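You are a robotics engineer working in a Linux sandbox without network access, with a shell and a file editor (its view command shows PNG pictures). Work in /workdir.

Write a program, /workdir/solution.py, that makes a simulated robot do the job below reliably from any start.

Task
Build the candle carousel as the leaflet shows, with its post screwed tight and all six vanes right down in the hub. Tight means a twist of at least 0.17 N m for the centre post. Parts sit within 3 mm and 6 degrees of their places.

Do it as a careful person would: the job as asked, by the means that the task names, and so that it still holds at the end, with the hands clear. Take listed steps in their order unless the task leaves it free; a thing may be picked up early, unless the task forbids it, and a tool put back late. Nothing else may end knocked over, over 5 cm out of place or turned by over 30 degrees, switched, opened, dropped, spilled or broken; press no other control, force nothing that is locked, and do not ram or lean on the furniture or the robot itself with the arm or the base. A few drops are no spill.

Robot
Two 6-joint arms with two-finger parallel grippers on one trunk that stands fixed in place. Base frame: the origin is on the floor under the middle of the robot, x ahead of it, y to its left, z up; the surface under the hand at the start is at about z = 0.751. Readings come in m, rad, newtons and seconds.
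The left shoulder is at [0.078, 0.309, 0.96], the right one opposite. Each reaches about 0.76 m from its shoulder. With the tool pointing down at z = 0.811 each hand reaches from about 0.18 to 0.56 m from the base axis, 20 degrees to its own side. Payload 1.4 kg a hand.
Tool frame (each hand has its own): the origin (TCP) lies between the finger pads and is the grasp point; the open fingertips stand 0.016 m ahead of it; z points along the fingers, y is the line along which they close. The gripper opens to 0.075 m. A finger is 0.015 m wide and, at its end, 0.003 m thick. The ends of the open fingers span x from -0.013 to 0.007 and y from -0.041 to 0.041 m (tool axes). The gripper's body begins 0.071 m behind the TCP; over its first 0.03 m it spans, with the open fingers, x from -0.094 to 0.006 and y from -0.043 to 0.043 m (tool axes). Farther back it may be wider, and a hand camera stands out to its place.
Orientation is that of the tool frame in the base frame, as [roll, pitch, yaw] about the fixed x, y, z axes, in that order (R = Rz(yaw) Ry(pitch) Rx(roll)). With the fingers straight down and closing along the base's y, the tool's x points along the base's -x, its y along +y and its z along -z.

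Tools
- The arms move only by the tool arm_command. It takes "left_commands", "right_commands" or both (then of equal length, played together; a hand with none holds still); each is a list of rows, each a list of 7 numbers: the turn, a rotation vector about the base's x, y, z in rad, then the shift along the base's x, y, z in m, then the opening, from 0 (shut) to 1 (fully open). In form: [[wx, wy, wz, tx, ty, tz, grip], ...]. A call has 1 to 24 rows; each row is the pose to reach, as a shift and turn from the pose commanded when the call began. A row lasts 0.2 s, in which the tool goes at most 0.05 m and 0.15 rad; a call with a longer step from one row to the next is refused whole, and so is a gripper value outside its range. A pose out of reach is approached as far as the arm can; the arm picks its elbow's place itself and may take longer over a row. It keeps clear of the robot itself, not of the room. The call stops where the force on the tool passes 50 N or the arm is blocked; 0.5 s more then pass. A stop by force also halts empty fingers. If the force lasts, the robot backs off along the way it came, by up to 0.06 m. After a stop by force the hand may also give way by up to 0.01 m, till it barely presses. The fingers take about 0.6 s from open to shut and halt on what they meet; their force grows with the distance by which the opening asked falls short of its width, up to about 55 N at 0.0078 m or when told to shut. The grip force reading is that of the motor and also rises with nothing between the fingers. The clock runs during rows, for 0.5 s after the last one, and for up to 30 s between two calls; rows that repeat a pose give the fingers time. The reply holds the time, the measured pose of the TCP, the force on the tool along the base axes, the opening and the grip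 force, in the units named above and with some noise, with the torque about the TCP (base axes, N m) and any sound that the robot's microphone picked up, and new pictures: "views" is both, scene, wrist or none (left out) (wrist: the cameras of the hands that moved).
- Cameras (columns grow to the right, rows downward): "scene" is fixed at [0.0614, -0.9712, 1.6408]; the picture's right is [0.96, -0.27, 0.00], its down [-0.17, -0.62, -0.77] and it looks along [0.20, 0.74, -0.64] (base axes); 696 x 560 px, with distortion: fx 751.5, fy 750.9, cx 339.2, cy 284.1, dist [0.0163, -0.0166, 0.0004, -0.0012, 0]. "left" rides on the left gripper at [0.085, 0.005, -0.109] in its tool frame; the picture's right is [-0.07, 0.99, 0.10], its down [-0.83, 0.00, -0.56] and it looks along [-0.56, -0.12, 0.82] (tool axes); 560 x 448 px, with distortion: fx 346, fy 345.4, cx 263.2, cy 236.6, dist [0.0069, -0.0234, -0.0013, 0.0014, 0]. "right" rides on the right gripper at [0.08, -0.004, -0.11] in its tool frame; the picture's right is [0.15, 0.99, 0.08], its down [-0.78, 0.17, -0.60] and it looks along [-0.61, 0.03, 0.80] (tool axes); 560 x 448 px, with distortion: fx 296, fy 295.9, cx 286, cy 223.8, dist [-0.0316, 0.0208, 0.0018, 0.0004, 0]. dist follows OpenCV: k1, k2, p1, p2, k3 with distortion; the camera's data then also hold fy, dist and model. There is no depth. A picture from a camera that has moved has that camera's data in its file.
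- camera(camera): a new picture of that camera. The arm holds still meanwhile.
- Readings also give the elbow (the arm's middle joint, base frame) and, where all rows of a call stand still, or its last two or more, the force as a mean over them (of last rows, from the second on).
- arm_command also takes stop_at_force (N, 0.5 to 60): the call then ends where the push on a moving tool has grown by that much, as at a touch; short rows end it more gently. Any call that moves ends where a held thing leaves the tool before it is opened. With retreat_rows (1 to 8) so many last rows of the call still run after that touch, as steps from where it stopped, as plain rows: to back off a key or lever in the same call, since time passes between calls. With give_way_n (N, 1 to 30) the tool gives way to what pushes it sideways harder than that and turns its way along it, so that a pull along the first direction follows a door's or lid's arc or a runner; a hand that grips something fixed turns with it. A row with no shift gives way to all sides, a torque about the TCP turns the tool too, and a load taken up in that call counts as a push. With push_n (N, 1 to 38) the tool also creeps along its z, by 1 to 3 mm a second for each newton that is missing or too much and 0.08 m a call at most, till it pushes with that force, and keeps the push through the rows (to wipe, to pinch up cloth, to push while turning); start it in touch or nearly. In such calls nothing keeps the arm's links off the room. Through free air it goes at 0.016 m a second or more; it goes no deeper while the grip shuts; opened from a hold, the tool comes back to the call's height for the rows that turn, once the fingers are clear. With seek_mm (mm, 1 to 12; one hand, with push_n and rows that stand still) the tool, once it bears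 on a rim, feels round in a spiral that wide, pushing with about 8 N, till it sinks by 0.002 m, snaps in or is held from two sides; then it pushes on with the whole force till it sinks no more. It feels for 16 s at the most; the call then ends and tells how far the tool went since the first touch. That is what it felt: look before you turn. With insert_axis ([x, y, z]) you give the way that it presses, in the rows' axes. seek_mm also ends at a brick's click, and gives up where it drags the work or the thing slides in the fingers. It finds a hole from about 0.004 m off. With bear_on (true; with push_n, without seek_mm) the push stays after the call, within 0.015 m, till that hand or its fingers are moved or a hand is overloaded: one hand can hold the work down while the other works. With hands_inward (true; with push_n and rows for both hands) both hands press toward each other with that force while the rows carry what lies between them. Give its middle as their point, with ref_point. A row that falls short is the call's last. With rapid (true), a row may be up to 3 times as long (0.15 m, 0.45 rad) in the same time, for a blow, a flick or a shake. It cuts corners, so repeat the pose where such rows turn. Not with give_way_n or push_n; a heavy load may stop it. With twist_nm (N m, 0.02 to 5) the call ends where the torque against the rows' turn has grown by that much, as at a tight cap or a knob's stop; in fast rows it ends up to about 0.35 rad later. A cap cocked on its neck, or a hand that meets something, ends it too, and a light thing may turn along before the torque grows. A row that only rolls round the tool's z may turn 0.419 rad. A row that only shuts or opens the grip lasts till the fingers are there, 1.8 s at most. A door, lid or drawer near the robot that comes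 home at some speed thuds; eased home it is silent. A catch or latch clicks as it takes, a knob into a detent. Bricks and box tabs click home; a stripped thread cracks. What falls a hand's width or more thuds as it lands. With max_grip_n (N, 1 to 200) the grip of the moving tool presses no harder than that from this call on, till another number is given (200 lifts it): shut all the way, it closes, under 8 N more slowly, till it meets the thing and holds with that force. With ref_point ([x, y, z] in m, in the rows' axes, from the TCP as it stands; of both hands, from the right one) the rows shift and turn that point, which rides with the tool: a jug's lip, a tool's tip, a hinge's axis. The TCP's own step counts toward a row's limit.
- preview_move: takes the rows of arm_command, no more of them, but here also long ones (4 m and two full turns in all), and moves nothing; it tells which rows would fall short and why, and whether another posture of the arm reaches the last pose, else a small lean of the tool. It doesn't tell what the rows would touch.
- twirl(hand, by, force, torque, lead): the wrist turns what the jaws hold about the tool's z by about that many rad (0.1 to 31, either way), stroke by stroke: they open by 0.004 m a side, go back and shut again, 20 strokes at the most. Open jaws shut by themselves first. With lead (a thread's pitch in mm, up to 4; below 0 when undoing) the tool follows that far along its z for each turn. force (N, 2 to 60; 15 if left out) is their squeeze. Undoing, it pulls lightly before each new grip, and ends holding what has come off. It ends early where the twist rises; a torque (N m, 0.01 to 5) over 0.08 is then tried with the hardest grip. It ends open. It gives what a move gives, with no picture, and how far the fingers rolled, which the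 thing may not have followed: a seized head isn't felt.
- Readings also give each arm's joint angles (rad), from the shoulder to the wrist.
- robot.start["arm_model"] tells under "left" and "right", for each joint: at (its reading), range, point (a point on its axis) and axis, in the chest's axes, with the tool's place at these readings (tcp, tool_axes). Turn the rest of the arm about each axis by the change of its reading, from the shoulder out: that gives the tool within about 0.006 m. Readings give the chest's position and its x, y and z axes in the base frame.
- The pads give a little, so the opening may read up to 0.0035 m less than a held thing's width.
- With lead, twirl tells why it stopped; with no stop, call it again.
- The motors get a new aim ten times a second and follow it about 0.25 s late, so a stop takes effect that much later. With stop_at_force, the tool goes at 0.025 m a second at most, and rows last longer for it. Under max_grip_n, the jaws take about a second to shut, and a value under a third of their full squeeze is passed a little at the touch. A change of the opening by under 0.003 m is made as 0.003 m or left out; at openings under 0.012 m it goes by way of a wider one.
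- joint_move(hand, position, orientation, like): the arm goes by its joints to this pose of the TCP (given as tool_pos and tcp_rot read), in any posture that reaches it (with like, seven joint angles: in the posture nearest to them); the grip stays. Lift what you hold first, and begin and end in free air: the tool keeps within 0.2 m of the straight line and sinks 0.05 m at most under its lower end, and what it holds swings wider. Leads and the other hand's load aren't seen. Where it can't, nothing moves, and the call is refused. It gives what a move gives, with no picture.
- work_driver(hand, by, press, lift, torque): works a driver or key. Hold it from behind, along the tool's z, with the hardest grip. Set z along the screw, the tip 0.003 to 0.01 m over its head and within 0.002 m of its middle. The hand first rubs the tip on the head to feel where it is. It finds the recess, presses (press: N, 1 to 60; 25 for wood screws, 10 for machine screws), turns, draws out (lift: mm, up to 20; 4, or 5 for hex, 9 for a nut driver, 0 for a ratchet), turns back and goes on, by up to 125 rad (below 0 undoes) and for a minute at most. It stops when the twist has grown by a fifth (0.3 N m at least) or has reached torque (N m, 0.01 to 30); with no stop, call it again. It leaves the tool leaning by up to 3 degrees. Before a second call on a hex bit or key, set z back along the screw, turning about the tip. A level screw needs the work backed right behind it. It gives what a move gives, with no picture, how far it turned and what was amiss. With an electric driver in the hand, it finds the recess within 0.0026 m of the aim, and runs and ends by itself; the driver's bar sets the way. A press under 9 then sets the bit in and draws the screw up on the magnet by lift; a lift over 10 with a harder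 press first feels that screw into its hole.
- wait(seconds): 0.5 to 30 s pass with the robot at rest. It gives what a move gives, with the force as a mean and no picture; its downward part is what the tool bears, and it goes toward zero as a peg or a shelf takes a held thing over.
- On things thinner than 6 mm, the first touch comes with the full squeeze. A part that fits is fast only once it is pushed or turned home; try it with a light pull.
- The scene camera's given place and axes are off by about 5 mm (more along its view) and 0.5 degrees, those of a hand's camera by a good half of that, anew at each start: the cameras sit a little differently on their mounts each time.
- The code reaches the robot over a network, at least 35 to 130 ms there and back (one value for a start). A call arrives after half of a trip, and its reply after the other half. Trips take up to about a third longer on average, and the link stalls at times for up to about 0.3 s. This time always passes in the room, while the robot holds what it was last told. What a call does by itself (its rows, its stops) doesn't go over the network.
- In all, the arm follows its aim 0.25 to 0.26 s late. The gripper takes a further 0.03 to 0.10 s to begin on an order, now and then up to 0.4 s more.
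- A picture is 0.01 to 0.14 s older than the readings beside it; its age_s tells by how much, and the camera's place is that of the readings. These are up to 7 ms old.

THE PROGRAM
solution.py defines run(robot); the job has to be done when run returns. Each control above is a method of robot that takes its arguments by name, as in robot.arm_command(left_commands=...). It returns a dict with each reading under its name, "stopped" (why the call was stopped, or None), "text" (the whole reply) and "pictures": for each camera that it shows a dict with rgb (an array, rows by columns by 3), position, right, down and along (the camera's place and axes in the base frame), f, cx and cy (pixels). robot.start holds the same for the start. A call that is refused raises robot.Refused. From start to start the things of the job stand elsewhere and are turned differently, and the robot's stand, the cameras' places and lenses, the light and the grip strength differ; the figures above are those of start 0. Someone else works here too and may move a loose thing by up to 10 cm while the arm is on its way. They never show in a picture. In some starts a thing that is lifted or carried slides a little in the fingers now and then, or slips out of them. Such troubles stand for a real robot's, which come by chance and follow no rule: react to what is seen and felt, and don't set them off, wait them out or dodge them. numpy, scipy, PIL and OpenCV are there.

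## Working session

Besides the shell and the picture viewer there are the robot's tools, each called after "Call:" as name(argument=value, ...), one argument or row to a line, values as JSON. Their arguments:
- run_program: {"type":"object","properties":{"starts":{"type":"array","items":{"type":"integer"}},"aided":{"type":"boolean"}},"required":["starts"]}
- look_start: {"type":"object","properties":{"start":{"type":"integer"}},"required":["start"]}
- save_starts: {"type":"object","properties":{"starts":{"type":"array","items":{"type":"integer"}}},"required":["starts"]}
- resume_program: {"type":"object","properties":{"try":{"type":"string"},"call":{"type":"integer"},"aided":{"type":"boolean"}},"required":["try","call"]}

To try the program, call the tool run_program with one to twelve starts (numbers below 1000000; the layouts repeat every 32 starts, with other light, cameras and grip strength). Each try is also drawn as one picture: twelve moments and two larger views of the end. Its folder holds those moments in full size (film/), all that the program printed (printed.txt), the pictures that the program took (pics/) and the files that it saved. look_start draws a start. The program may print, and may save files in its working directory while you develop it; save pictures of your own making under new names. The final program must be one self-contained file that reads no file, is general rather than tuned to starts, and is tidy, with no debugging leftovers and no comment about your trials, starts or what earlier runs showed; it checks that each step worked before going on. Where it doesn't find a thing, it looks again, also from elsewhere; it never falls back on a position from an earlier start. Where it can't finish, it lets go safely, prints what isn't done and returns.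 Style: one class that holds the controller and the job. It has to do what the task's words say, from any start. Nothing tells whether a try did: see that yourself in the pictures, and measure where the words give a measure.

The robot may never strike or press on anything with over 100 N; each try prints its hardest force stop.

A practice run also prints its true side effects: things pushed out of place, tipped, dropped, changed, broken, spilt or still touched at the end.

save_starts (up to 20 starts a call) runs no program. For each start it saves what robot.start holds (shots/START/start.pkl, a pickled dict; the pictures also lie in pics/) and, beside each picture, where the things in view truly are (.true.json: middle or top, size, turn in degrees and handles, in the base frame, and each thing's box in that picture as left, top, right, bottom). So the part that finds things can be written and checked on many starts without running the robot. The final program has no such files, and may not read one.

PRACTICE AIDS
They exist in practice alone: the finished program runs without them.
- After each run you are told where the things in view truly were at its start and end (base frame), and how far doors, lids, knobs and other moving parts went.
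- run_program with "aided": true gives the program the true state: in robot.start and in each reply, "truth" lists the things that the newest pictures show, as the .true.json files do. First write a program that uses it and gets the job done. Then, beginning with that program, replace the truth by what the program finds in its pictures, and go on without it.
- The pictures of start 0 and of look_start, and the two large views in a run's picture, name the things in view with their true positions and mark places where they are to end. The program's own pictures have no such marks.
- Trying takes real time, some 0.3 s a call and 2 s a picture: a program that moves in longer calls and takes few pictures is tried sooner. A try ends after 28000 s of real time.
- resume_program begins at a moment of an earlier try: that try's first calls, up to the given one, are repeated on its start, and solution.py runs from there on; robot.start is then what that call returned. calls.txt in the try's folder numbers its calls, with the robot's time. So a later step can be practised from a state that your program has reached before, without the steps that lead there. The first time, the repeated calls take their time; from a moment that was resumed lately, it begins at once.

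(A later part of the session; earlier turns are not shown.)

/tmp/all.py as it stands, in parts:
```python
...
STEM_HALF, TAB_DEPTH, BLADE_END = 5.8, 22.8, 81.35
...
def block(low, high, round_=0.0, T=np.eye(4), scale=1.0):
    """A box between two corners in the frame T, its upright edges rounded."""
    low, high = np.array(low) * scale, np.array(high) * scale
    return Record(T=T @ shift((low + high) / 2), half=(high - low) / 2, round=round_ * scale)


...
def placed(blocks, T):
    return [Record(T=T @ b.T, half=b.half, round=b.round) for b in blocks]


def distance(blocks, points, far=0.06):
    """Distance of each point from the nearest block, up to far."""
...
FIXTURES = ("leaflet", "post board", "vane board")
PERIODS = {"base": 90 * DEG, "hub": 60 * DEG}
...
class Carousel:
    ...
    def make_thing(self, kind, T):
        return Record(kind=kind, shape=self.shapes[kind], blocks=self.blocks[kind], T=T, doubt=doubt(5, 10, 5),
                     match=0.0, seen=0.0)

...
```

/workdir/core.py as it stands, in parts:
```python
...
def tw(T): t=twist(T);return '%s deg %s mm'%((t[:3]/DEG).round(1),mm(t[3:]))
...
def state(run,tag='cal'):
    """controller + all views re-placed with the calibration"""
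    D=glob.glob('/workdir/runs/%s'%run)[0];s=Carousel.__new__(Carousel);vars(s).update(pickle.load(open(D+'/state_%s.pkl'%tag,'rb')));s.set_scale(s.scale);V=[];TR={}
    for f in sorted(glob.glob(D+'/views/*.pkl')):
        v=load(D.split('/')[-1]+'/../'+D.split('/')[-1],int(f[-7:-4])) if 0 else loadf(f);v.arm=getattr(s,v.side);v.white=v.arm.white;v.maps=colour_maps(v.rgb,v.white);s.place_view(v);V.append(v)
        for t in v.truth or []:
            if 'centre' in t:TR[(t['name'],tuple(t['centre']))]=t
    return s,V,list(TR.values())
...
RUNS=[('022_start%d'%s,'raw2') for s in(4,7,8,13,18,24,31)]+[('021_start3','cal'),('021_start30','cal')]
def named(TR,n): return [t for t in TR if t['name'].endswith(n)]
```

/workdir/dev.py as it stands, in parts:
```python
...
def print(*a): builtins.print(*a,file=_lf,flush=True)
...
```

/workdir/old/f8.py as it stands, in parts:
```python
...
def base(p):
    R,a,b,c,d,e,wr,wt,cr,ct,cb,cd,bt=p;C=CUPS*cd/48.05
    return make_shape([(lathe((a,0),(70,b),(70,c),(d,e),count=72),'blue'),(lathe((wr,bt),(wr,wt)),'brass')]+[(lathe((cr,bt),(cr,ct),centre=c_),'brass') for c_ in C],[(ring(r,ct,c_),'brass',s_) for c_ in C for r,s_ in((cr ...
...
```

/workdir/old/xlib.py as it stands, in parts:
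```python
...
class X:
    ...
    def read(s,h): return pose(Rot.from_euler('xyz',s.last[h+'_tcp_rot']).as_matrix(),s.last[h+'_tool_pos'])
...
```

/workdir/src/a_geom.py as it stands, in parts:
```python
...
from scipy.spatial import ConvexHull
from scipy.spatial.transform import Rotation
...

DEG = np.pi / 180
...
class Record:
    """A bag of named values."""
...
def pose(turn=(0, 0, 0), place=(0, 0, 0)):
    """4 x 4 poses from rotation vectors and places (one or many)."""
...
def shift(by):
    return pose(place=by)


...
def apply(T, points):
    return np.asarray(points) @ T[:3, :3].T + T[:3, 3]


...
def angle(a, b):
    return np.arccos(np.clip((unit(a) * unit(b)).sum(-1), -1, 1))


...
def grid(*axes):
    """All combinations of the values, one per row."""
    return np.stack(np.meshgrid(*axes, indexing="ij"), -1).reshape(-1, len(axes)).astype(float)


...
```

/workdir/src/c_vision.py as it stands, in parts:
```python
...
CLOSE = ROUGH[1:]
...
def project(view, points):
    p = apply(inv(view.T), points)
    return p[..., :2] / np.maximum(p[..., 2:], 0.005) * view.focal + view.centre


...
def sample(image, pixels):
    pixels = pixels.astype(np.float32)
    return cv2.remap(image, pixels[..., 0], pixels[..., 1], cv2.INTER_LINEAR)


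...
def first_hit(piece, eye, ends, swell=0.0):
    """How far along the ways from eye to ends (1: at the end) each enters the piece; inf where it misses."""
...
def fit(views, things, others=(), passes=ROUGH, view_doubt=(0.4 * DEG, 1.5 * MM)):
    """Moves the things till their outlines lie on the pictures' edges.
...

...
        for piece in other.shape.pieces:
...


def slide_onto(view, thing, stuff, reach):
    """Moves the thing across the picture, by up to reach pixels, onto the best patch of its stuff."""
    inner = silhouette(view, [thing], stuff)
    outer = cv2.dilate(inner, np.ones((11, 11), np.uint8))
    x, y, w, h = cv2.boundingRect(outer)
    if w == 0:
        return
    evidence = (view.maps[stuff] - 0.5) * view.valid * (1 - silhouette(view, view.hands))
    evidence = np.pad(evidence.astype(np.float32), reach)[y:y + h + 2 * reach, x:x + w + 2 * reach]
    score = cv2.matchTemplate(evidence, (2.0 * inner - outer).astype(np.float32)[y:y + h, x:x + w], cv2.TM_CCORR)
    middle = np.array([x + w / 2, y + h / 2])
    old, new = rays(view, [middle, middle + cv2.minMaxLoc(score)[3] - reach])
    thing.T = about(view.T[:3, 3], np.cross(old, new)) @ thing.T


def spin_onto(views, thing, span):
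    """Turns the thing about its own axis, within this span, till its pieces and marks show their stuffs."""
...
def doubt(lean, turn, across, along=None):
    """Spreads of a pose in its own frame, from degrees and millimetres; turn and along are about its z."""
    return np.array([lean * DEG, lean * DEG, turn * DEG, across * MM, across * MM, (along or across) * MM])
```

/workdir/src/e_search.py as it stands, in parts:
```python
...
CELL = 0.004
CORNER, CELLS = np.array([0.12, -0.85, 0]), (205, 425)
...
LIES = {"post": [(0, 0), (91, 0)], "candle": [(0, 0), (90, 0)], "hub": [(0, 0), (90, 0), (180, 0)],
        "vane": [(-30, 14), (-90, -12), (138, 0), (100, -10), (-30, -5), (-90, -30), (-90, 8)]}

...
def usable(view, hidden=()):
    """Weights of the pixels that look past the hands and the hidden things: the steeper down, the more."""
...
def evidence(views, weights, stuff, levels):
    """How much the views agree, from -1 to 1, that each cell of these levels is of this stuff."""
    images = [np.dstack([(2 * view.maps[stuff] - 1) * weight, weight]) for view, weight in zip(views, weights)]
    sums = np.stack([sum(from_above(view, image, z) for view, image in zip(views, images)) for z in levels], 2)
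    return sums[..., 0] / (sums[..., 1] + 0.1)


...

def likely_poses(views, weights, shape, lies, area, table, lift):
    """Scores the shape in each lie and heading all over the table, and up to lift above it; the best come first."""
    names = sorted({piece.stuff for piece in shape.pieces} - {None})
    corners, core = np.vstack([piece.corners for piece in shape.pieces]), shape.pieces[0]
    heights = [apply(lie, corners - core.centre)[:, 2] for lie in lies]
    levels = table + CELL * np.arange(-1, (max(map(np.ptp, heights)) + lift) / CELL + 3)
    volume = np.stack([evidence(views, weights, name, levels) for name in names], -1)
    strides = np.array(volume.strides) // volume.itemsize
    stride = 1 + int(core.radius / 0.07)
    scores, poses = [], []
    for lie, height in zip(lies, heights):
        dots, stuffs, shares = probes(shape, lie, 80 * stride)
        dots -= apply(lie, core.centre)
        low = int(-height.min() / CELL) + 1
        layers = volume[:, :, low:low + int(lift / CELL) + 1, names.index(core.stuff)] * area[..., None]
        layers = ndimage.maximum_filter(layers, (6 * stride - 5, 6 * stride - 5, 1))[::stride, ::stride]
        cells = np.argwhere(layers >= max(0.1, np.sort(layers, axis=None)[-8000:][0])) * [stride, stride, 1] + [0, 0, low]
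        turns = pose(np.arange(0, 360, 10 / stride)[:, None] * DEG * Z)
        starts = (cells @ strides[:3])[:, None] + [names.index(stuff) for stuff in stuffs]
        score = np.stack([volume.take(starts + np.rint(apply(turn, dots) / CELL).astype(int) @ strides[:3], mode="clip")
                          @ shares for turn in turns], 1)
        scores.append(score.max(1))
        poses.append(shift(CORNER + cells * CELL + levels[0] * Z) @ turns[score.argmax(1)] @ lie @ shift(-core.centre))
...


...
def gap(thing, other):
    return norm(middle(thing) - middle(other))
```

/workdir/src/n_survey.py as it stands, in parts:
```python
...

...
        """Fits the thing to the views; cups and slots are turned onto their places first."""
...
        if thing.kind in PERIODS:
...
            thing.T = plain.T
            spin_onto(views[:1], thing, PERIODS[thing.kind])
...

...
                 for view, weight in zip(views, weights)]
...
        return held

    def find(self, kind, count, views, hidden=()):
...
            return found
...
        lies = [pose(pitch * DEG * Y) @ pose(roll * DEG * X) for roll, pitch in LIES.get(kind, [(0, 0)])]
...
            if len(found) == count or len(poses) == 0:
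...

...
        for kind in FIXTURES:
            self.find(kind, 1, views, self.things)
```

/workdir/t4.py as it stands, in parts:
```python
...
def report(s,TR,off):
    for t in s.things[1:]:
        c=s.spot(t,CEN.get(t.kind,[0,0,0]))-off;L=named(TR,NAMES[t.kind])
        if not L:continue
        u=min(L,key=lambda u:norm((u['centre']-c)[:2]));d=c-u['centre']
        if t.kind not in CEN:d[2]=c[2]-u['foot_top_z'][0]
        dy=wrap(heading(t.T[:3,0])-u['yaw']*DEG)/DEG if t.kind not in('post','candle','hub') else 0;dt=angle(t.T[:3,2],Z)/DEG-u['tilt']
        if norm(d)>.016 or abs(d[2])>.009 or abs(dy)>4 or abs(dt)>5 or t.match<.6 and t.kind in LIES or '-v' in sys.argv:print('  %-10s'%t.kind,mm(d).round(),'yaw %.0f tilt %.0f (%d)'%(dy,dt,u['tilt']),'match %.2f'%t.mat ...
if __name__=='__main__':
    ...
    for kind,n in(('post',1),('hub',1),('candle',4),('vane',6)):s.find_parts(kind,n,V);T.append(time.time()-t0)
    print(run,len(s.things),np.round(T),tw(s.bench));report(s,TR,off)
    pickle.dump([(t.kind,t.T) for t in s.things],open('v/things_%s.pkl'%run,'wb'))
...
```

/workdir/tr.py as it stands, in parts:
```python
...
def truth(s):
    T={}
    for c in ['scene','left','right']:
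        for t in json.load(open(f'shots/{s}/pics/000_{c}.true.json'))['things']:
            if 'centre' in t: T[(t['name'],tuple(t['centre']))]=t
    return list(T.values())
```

View /workdir/v/a.png

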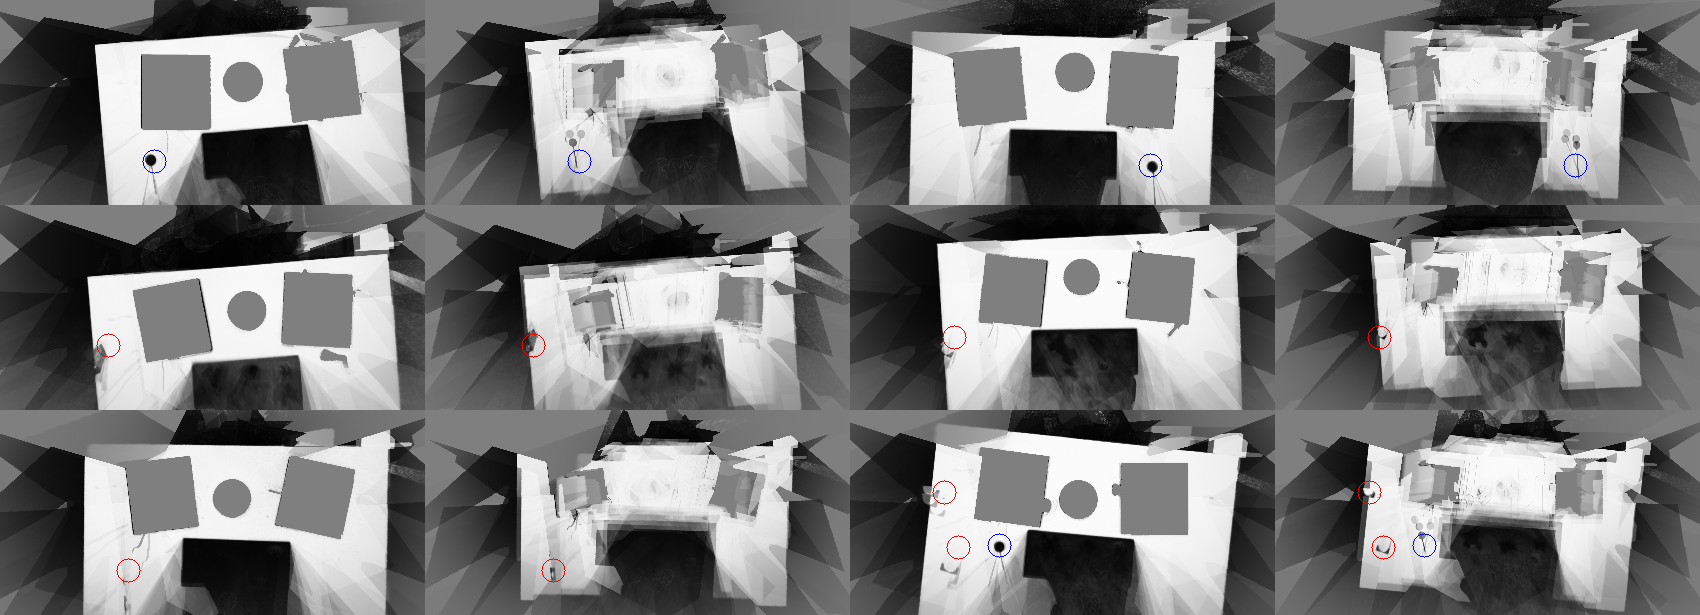

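```bash
cd /workdir && python3 - <<'E'
n=open('src/n_survey.py').read()
n=n[:n.index('    def refine(self')]+'''    def refine(self, views, thing, passes=CLOSE):
        """Fits the thing to the views; cups and slots are turned onto their places first."""
        others = [other for other in self.things if other is not thing and gap(other, thing) < 0.25]
        if thing.kind in PERIODS:
            plain = Record(T=thing.T, doubt=thing.doubt, shape=Record(pieces=thing.shape.pieces[:1], marks=[]))
            fit(views, [plain], others, passes[:-2])
            thing.T = plain.T
            spin_onto(views[:1], thing, PERIODS[thing.kind])
        views = fit(views, [thing], others, passes)
        return thing.match > 0.55 and min(filled(view, thing, others) for view in views) > 0.75

    def verify(self, kind, guesses, views, weights, spreads):
        """Fits each guessed pose to the views that show it best, and adds the thing if one of them holds."""
        dots = apply(guesses[0], np.vstack([piece.corners for piece in self.shapes[kind].pieces]))
        shown = [(sample(weight, project(view, dots[None])) > 0).mean() ** 2 / norm(view.T[:3, 3] - dots[0])
                 for view, weight in zip(views, weights)]
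        views, held = [views[k] for k in np.argsort(shown)[:-4:-1] if shown[k] >= 0.3 * max(shown)], []
        for T in guesses:
            thing = self.make_thing(kind, T)
            thing.doubt = spreads
            thing.log = (0, [], views, T)  # dev
            if self.refine(views, thing) or kind in FIXTURES:
                held += [thing] * all(gap(thing, other) > 0.012 for other in self.things if other.kind == kind)
        held = sorted(held, key=lambda thing: thing.support)[-1:]
        self.things += held
        return held

    def find(self, kind, count, views, hidden=()):
        """Adds up to count things of this kind that the views show: first those in racks, then those elsewhere."""
        found, weights = [], [usable(view) for view in views]
        for board in self.things:
            for place in RACKS.get((board.kind, kind), ()):
                found += self.verify(kind, [board.T @ shift(place * self.scale)], views, weights, doubt(1.5, 3, 5, 2))
        if len(found) >= count:
            return found
        weights = [usable(view, [*hidden, *found]) for view in views]
        lies = [pose(pitch * DEG * Y) @ pose(roll * DEG * X) for roll, pitch in LIES.get(kind, [(0, 0)])]
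        spreads = doubt(8, 8, 6, 4) if kind in LIES else doubt(0.1, 3, 10, 1)
        poses = likely_poses(views, weights, self.shapes[kind], lies, self.area, self.table, 0.018 * (kind in LIES))
        for _ in range(2 * count + 2):
            if len(found) == count or len(poses) == 0:
                break
            centres = (poses @ shift(self.shapes[kind].pieces[0].centre))[:, :3, 3]
            near = norm(centres - centres[0], axis=1) < 0.03
            guesses, rest = [], poses[near]
            while len(rest) and len(guesses) < len(lies):
                guesses.append(rest[0])
                rest = rest[(angle(rest[:, 2, :3], rest[0, 2, :3]) > 0.2)
                            | (angle(rest[:, :3, 0], rest[0, :3, 0]) > 0.6) & (kind == "vane")]
            for thing in self.verify(kind, guesses, views, weights, spreads):
                found.append(thing)
                near |= distance(placed(thing.blocks, thing.T), centres) < 0.02
            poses = poses[~near]
        return found

    def find_parts(self, kind, count, views):
        """Finds loose parts, leaving out of the pictures what might be taken for them."""
        plain = {"vane": ["slate"], "post": ["slate", "pale"]}.get(kind, ["slate", "pale", "brown"])
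        hidden = [Record(T=thing.T, shape=Record(pieces=[p for p in thing.shape.pieces if p.stuff not in plain]))
                  for thing in self.things]
        return self.find(kind, count, views, hidden)

    def find_table(self, views):
        """Finds the table's front edge, the leaflet and the two boards."""
        green = evidence(views, [usable(view) for view in views], "green", [self.table])[..., 0] > 0.4
        columns = np.flatnonzero(abs(PLACES[0, :, 1] - self.base.T[1, 3]) < 0.25)
        edge = PLACES[ndimage.binary_opening(green, np.ones((5, 5))).argmax(0)[columns], columns]
        slope, start = theilslopes(edge[:, 0], edge[:, 1], method="joint")[:2]
        self.bench = pose(-np.arctan(slope) * Z, [start + slope * edge[:, 1].mean(), edge[:, 1].mean(), self.table])
        deep, wide, _ = np.moveaxis(apply(inv(self.bench), PLACES), 2, 0)
        self.area = (deep > 0.008) & (deep < 0.65) & (abs(wide) < 0.6)
        for kind in FIXTURES:
            self.find(kind, 1, views, self.things)

'''
open('src/n_survey.py','w').write(n)
e=open('src/e_search.py').read()
e=e.replace('(205, 425)\n','''(205, 425)
PLACES = (CORNER + CELL * grid(range(CELLS[0]), range(CELLS[1]), [0])).reshape(*CELLS, 3)
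RACKS = {("vane board", "vane"): grid([-97.5, 20], [-78, 0, 78], [30 + STEM_HALF]),
         ("post board", "candle"): grid([-69, -23, 23, 69], [-78.5], [14])}
''').replace('"vane": [(0, 0), (-30','"vane": [(-30').replace('shape, lies, table, lift','shape, lies, area, table, lift').replace('names.index(core.stuff)]\n','names.index(core.stuff)] * area[..., None]\n')
e=e.replace('''    order = np.argsort(-np.concatenate(scores))
    return np.concatenate(scores)[order], np.vstack(poses)[order]
''','''    scores = np.concatenate(scores)
    return np.vstack(poses)[np.argsort(-scores)[:(scores > 0.15).sum()]]
''')
open('src/e_search.py','w').write(e)
a=open('src/a_geom.py').read()
a=a.replace('import Rotation\n','import Rotation\nfrom scipy.stats import theilslopes\n');open('src/a_geom.py','w').write(a)
v=open('src/c_vision.py').read()
v=v.replace('''def slide_onto(''','''def filled(view, thing, others):
    """How much of the thing's visible bulk shows its stuff."""
    stuff, eye = thing.shape.pieces[0].stuff, view.T[:3, 3]
    dots = np.vstack([apply(thing.T, piece.centre + part * (piece.corners - piece.centre))
                      for piece in thing.shape.pieces if piece.stuff == stuff for part in (0.3, 0.6)])
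    free = sample(view.valid, project(view, dots[None]))[0] > 0.99
    for other in [*others, *view.hands]:
        for piece in other.shape.pieces:
            free &= first_hit(piece, apply(inv(other.T), eye), apply(inv(other.T), dots)) > 1
    return (sample(view.maps[stuff], project(view, dots[None]))[0] @ free + 3) / (free.sum() + 3)


def slide_onto(''')
open('src/c_vision.py','w').write(v)
t=open('t4.py').read()
t=t.replace('find_fixtures','find_table').replace("'score %.2f'%t.log[0],np.round(t.log[1],2))","'match %.2f'%t.match)").replace("np.round(T))","np.round(T),tw(s.bench))")
open('t4.py','w').write(t)
E
export OMP_NUM_THREADS=1; (python3 t4.py 01234 > /tmp/a.txt 2>&1 &  python3 t4.py 5678 > /tmp/b.txt 2>&1; wait); cat /tmp/a.txt /tmp/b.txt
python3 - <<'E'
import sys;sys.path.insert(0,'/workdir')
from core import *
from tr import truth
D=[]
for T in [truth(s) for s in list(range(33))+[36,40,56,68,1000]]+[state(*r)[2] for r in RUNS]:
    B=[block(-np.array(t['size'])/2,np.array(t['size'])/2,T=pose(t['yaw']*DEG*Z,t['centre'][:2]+[0])) for t in named(T,'board')]
    for t in named(T,'mould half')+named(T,'wick pin')+named(T,'pack'):D.append((round(distance(B,np.array([t['centre'][:2]+[0]]),1)[0],3),t['name'],t['size']))
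print(sorted(D)[:5])
E
```

```text
022_start4 15 [ 5.  7.  8.  8. 11.] [0.  0.  4.5] deg [255.42 122.   735.63] mm
  leaflet    [-31.  -7.   1.] yaw -168 tilt 0 (0) match 0.28
022_start7 16 [ 5.  7.  8.  8. 10.] [ 0.   0.  -1.7] deg [268.36  46.   744.51] mm
  leaflet    [-55.   1.   0.] yaw 180 tilt 0 (0) match 0.22
  vane       [ -1.   0. -10.] yaw -0 tilt -0 (90) match 0.96
022_start8 16 [ 5.  6.  7.  7. 11.] [0.  0.  4.8] deg [362.44 138.   741.74] mm
  leaflet    [-107.   -3.    1.] yaw -156 tilt 0 (0) match 0.12
  vane       [-20. -10.   6.] yaw -2 tilt -92 (137) match 0.67
022_start13 16 [ 5.  6.  7.  9. 11.] [0.  0.  2.8] deg [248.77  74.   755.54] mm
  leaflet    [-47.  -5.   0.] yaw -172 tilt 0 (0) match 0.21
022_start18 16 [ 5.  7.  8.  8. 10.] [ 0.   0.  -0.7] deg [262.75  78.   756.4 ] mm
  leaflet    [-27.  -7.   0.] yaw -165 tilt 0 (0) match 0.17
022_start24 16 [5. 7. 8. 8. 9.] [ 0.   0.  -6.2] deg [235.78  62.   742.83] mm
  leaflet    [38. -6.  0.] yaw -123 tilt 0 (0) match 0.15
022_start31 15 [ 5.  6.  7.  7. 10.] [ 0.   0.  -4.6] deg [218.92   6.   740.71] mm
021_start3 16 [5. 7. 8. 9. 9.] [0.  0.  6.6] deg [205.93 138.   754.53] mm
  leaflet    [50. 14.  0.] yaw -102 tilt 0 (0) match 0.11
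021_start30 14 [ 5.  7.  8.  8. 13.] [ 0.   0.  -3.9] deg [348.55 114.   758.22] mm
[(np.int64(0), 'mould half', [0.026, 0.047, 0.1]), (np.int64(0), 'mould half', [0.026, 0.047, 0.101]), (np.int64(0), 'mould half', [0.026, 0.047, 0.108]), (np.int64(0), 'mould half', [0.026, 0.047, 0.108]), (np.int64(0), 'mould half', [0.026, 0.047, 0.108])]
```

```bash
cd /workdir && ls && wc -l src/* && cat src/a_geom.py src/b_shapes.py
```

```text
__pycache__
core.py
dev.py
fake.py
mk.sh
mont.py
old
pics
runs
shots
sn.py
solution.py
src
start0
t1.py
t2.py
t3.py
t4.py
tr.py
v
x1.py
  146 src/a_geom.py
   85 src/b_shapes.py
  253 src/c_vision.py
   73 src/d_room.py
   89 src/e_search.py
  325 src/m_class.py
  132 src/n_survey.py
 1103 total
"""Builds the candle carousel: post, four candles, hub and six vanes, in the leaflet's order.

Every part is found by fitting its outline to the hand cameras' pictures. The arms first
calibrate themselves on the carousel's base; from then on all poses are true ones, in metres
in the robot's base frame. The parts' own measures are in millimetres at their smallest size.
"""
import cv2
import numpy as np
from numpy.linalg import inv, norm
from scipy import ndimage
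from scipy.optimize import least_squares
from scipy.spatial import ConvexHull
from scipy.spatial.transform import Rotation
from scipy.stats import theilslopes

DEG = np.pi / 180
MM = 1e-3
X, Y, Z = np.eye(3)


class Record:
    """A bag of named values."""

    def __init__(self, **values):
        vars(self).update(values)


# ---------------------------------------------------------------- poses

def pose(turn=(0, 0, 0), place=(0, 0, 0)):
    """4 x 4 poses from rotation vectors and places (one or many)."""
    turn, place = np.broadcast_arrays(np.asarray(turn, float), np.asarray(place, float))
    T = np.zeros(turn.shape[:-1] + (4, 4))
    T[..., :3, :3] = Rotation.from_rotvec(turn.reshape(-1, 3).copy()).as_matrix().reshape(turn.shape + (3,))
    T[..., :3, 3] = place
    T[..., 3, 3] = 1
    return T


def shift(by):
    return pose(place=by)


def frame(place, z, x):
    """The pose at this place with this z axis, its x axis as near to x as can be."""
    T = shift(place)
    T[:3, 2] = unit(z)
    T[:3, 1] = unit(np.cross(z, x))
    T[:3, 0] = np.cross(T[:3, 1], T[:3, 2])
    return T


def about(point, turn):
    """A turn about an axis through this point."""
    return pose(turn, point) @ shift(-np.asarray(point))


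def twist(T):
    """Rotation vector and place of a pose, as six numbers."""
    return np.concatenate([Rotation.from_matrix(T[..., :3, :3]).as_rotvec(), T[..., :3, 3]], -1)


def between(A, B, parts):
    """Poses on the straight way from A to B."""
    parts = np.asarray(parts)[:, None]
    T = pose(parts * twist(B @ inv(A))[:3]) @ A
    T[:, :3, 3] = A[:3, 3] + parts * (B[:3, 3] - A[:3, 3])
    return T


def apply(T, points):
    return np.asarray(points) @ T[:3, :3].T + T[:3, 3]


def unit(v):
    return v / np.maximum(norm(v, axis=-1, keepdims=True), 1e-12)


def heading(v):
    return np.arctan2(v[..., 1], v[..., 0])


def angle(a, b):
    return np.arccos(np.clip((unit(a) * unit(b)).sum(-1), -1, 1))


def wrap(a, period=2 * np.pi):
    return (a + period / 2) % period - period / 2


def grid(*axes):
    """All combinations of the values, one per row."""
    return np.stack(np.meshgrid(*axes, indexing="ij"), -1).reshape(-1, len(axes)).astype(float)


# ---------------------------------------------------------------- the arm

SHOULDER_OUT, UPPER_ARM, WRIST_LINK = 0.02, 0.264, 0.074
FOREARM, FOREARM_BEND = np.hypot(0.245, 0.06), np.arctan2(0.06, 0.245)
WRIST_TO_TCP = np.array([0.044, 0, 0.1663])
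TOOL_AHEAD = pose(Y * np.pi / 2)
JOINT_LOW = np.array([-2.5, -1.53, 0.035, -1.535, -1.535, -2.059])
JOINT_HIGH = np.array([2.5, 2.05, 3.05, 1.535, 1.535, 2.059])
OPEN = 0.075


def forward(shoulder, q):
    """Tool pose, and the places of elbow, wrist pitch joint and wrist, for joint angles."""
    q = np.asarray(q)[..., None]
    out = np.cos(q[..., 0, :]) * X + np.sin(q[..., 0, :]) * Y
    upper = q[..., 1, :]
    fore = upper + q[..., 2, :] - FOREARM_BEND
    last = upper + q[..., 2, :] + q[..., 3, :]
    elbow = shoulder + SHOULDER_OUT * out + UPPER_ARM * (np.sin(upper) * out + np.cos(upper) * Z)
    knuckle = elbow + FOREARM * (np.sin(fore) * out + np.cos(fore) * Z)
    wrist = knuckle + WRIST_LINK * (np.sin(last) * out + np.cos(last) * Z)
    T = (pose(q[..., 0, :] * Z, wrist) @ pose((last - np.pi / 2) * Y) @ pose(q[..., 4, :] * Z)
         @ pose(q[..., 5, :] * X) @ TOOL_AHEAD @ shift(WRIST_TO_TCP))
    return T, elbow, knuckle, wrist


def jacobian(shoulder, q):
    """Turn and shift of the tool for each joint's motion, one joint per row."""
    T, moved = forward(shoulder, q)[0], forward(shoulder, q + 1e-5 * np.eye(6))[0]
    return np.c_[twist(moved @ inv(T))[:, :3], moved[:, :3, 3] - T[:3, 3]] / 1e-5


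def inverse(shoulder, T):
    """Joint angles for tool poses, and how far they stay from the arm's limits (below 0: out of reach)."""
    wrist = T[..., :3, 3] - T[..., :3, :3] @ WRIST_TO_TCP - shoulder
    swing = heading(wrist)
    R = pose(-swing[..., None] * Z) @ T @ TOOL_AHEAD.T
    pitch = np.arctan2(-R[..., 2, 0], R[..., 0, 0])
    side = np.arcsin(np.clip(R[..., 1, 0], -1, 1))
    roll = np.arctan2(-R[..., 1, 2], R[..., 1, 1])
    out = norm(wrist[..., :2], axis=-1) - SHOULDER_OUT - WRIST_LINK * np.cos(pitch)
    up = wrist[..., 2] + WRIST_LINK * np.sin(pitch)
    stretch = (out ** 2 + up ** 2 - UPPER_ARM ** 2 - FOREARM ** 2) / (2 * UPPER_ARM * FOREARM)
    bend = np.arccos(np.clip(stretch, -1, 1))
    upper = np.arctan2(out, up) - np.arctan2(FOREARM * np.sin(bend), UPPER_ARM + FOREARM * np.cos(bend))
    elbow = bend + FOREARM_BEND
    q = np.stack([swing, upper, elbow, pitch + np.pi / 2 - upper - elbow, side, roll], -1)
    slack = np.minimum(q - JOINT_LOW, JOINT_HIGH - q).min(-1)
    return q, np.minimum(slack, 1.5 * (0.96 - stretch))


# ---------------------------------------------------------------- shapes

BASE_R, BASE_TOP, WASHER_TOP, STUD_TOP = 70, 16.6, 20.4, 28.6
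CUP_TOP, CUP_R, CUP_BORE = 31, 9.75, 7.15
CUPS = 48.05 * unit(np.array([[1., 1, 0], [-1, 1, 0], [-1, -1, 0], [1, -1, 0]]))
POST_R, POST_TOP, PIN_TOP = 10.5, 118, 145.6
CANDLE_R, CANDLE_TOP = 6, 70
HUB_R, HUB_TOP, SLOT_R = 24, 24, 15.45
STEM_HALF, TAB_DEPTH, BLADE_END = 5.8, 22.8, 81.35
BOARDS = {"vane board": [((-120, -129.5, 0), (120, 129.5, 5), "slate"), ((-110, -102, 5), (-87, 102, 30), "pale"),
                         ((7, -102, 5), (30, 102, 30), "pale")],
          "post board": [((-120, -129.5, 0), (120, 129.5, 10.5), "pale"), ((-94, -97, 10.5), (94, -60, 27), "brown")]}
LEAFLET_SHEET = pose(54.4 * DEG * X, -0.0965 * Y)


def ring(radius, z, centre=(0, 0), count=32):
    a = np.arange(count) * 2 * np.pi / count
    return np.c_[centre[0] + radius * np.cos(a), centre[1] + radius * np.sin(a), np.full(count, z)]


def lathe(*profile, centre=(0, 0), count=32):
    return np.vstack([ring(radius, z, centre, count) for radius, z in profile])


def make_shape(pieces, marks=(), scale=MM):
    """A shape from convex pieces (corners, stuff) and flat marks on them (corners, stuff, sign).

    A mark's sign is 1 where the stuff lies inside it and -1 where it lies around it.
    """
    items = [Record(corners=c * scale, stuff=stuff, sign=1) for c, stuff in pieces]
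    for item in items:
        item.planes = np.unique(ConvexHull(item.corners).equations.round(6), axis=0)
        item.centre = (item.corners.min(0) + item.corners.max(0)) / 2
        item.radius = norm(item.corners - item.centre, axis=1).max()
    return Record(pieces=items, marks=[Record(corners=c * scale, stuff=s, sign=g) for c, s, g in marks])


def part_shapes(scale):
    """The shapes of the carousel's parts at this scale (metres per nominal millimetre)."""
    cups = [(lathe((CUP_R, BASE_TOP), (CUP_R, CUP_TOP), centre=c), "brass") for c in CUPS]
    rims = [(ring(r, CUP_TOP, c), "brass", sign) for c in CUPS for r, sign in ((CUP_R, 1), (CUP_BORE, -1))]
    disc = lathe((BASE_R, 2.9), (BASE_R, 11.8), (65, 16.3), count=72)
    washer = lathe((12.75, BASE_TOP), (12.75, WASHER_TOP))
    post = [(lathe((12.65, 0), (12.65, 7), (10.4, 10.5)), "brown"),
            (lathe((10.4, 10.5), (6.6, 26.6)), "brown"),
            (lathe((6.6, 26.6), (6.5, 74.3)), "brown"),
            (lathe((6.5, 74.3), (POST_R, 86.4), (POST_R, POST_TOP - 2.3), (8, POST_TOP)), "brown"),
            (lathe((1.5, POST_TOP), (1.5, PIN_TOP), count=8), None)]
    candle = lathe((CANDLE_R, 0), (CANDLE_R, CANDLE_TOP - 3), (2, CANDLE_TOP), count=24)
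    hub = lathe((HUB_R - .8, 0), (HUB_R, .8), (HUB_R, HUB_TOP - .8), (HUB_R - .8, HUB_TOP), count=60)
    slot = grid([SLOT_R - 5.25, SLOT_R + 5.25], [-2.33, 2.33], [HUB_TOP])
    slots = [(apply(pose(k * 60 * DEG * Z), slot), "dark", 1) for k in range(6)]
    corner = np.linspace(104.6, 0, 7) * DEG
    half = np.vstack([[31.6, 10.27], np.c_[BLADE_END - 7.4 + 7.4 * np.cos(corner), 13.66 + 7.4 * np.sin(corner)]])
    blade = np.array([[x, y * side, z] for x, y in half for side in (-1, 1) for z in (-1, 1)])
    vane = [apply(pose(30 * DEG * X), blade), grid([-4.65, 36], [-1.9, 1.9], [-STEM_HALF, STEM_HALF]),
            grid([-4.65, 4.65], [-1.9, 1.9], [-TAB_DEPTH, STEM_HALF])]
    sheet = apply(LEAFLET_SHEET, grid([-0.21, 0.21], [0, 0.326], [-0.002, 0]))
    return {"base": make_shape([(disc, "blue"), (washer, "brass")] + cups, rims, scale),
            "post": make_shape(post, (), scale),
            "candle": make_shape([(candle, "red")], (), scale),
            "hub": make_shape([(hub, "red")], slots, scale),
            "vane": make_shape([(corners, "pale") for corners in vane], (), scale),
            "leaflet": make_shape([(sheet, "white")], (), 1.0),
            **{kind: make_shape([(grid(*zip(low, high)), stuff) for low, high, stuff in boxes], (), scale)
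               for kind, boxes in BOARDS.items()}}


def joined(shape, part, T):
    """The shape with a part added at T."""
    pieces = make_shape([(apply(T, piece.corners), piece.stuff) for piece in part.pieces], (), 1.0).pieces
    return Record(pieces=shape.pieces + pieces, marks=shape.marks)


def gripper_shape(opening):
    """Fingers and body of a gripper, in its tool frame."""
    cuts = np.array([[[5.3, 0, 16], [5.3, 2.6, 16], [-6.7, 0, 16], [-6.7, 2.6, 16]],
                     [[4.8, 0, -11], [4.8, 8.4, -11], [-29.5, .5, -11], [-29.5, 8.4, -11]],
                     [[6.2, 3, -58], [6.2, 26.2, -58], [-80, 6.4, -58], [-80, 26.2, -58]]]) + Y * opening / MM / 2
    fingers = [(cuts[k:k + 2].reshape(-1, 3) * [1, side, 1], "dark") for k in (0, 1) for side in (-1, 1)]
    wide = max(45, opening / MM / 2 + 30)
    return make_shape(fingers + [(grid([-95, 9], [-wide, wide], [-92, -57]), None),
                                 (grid([-72, -16], [-28, 28], [-200, -92]), None)])
```

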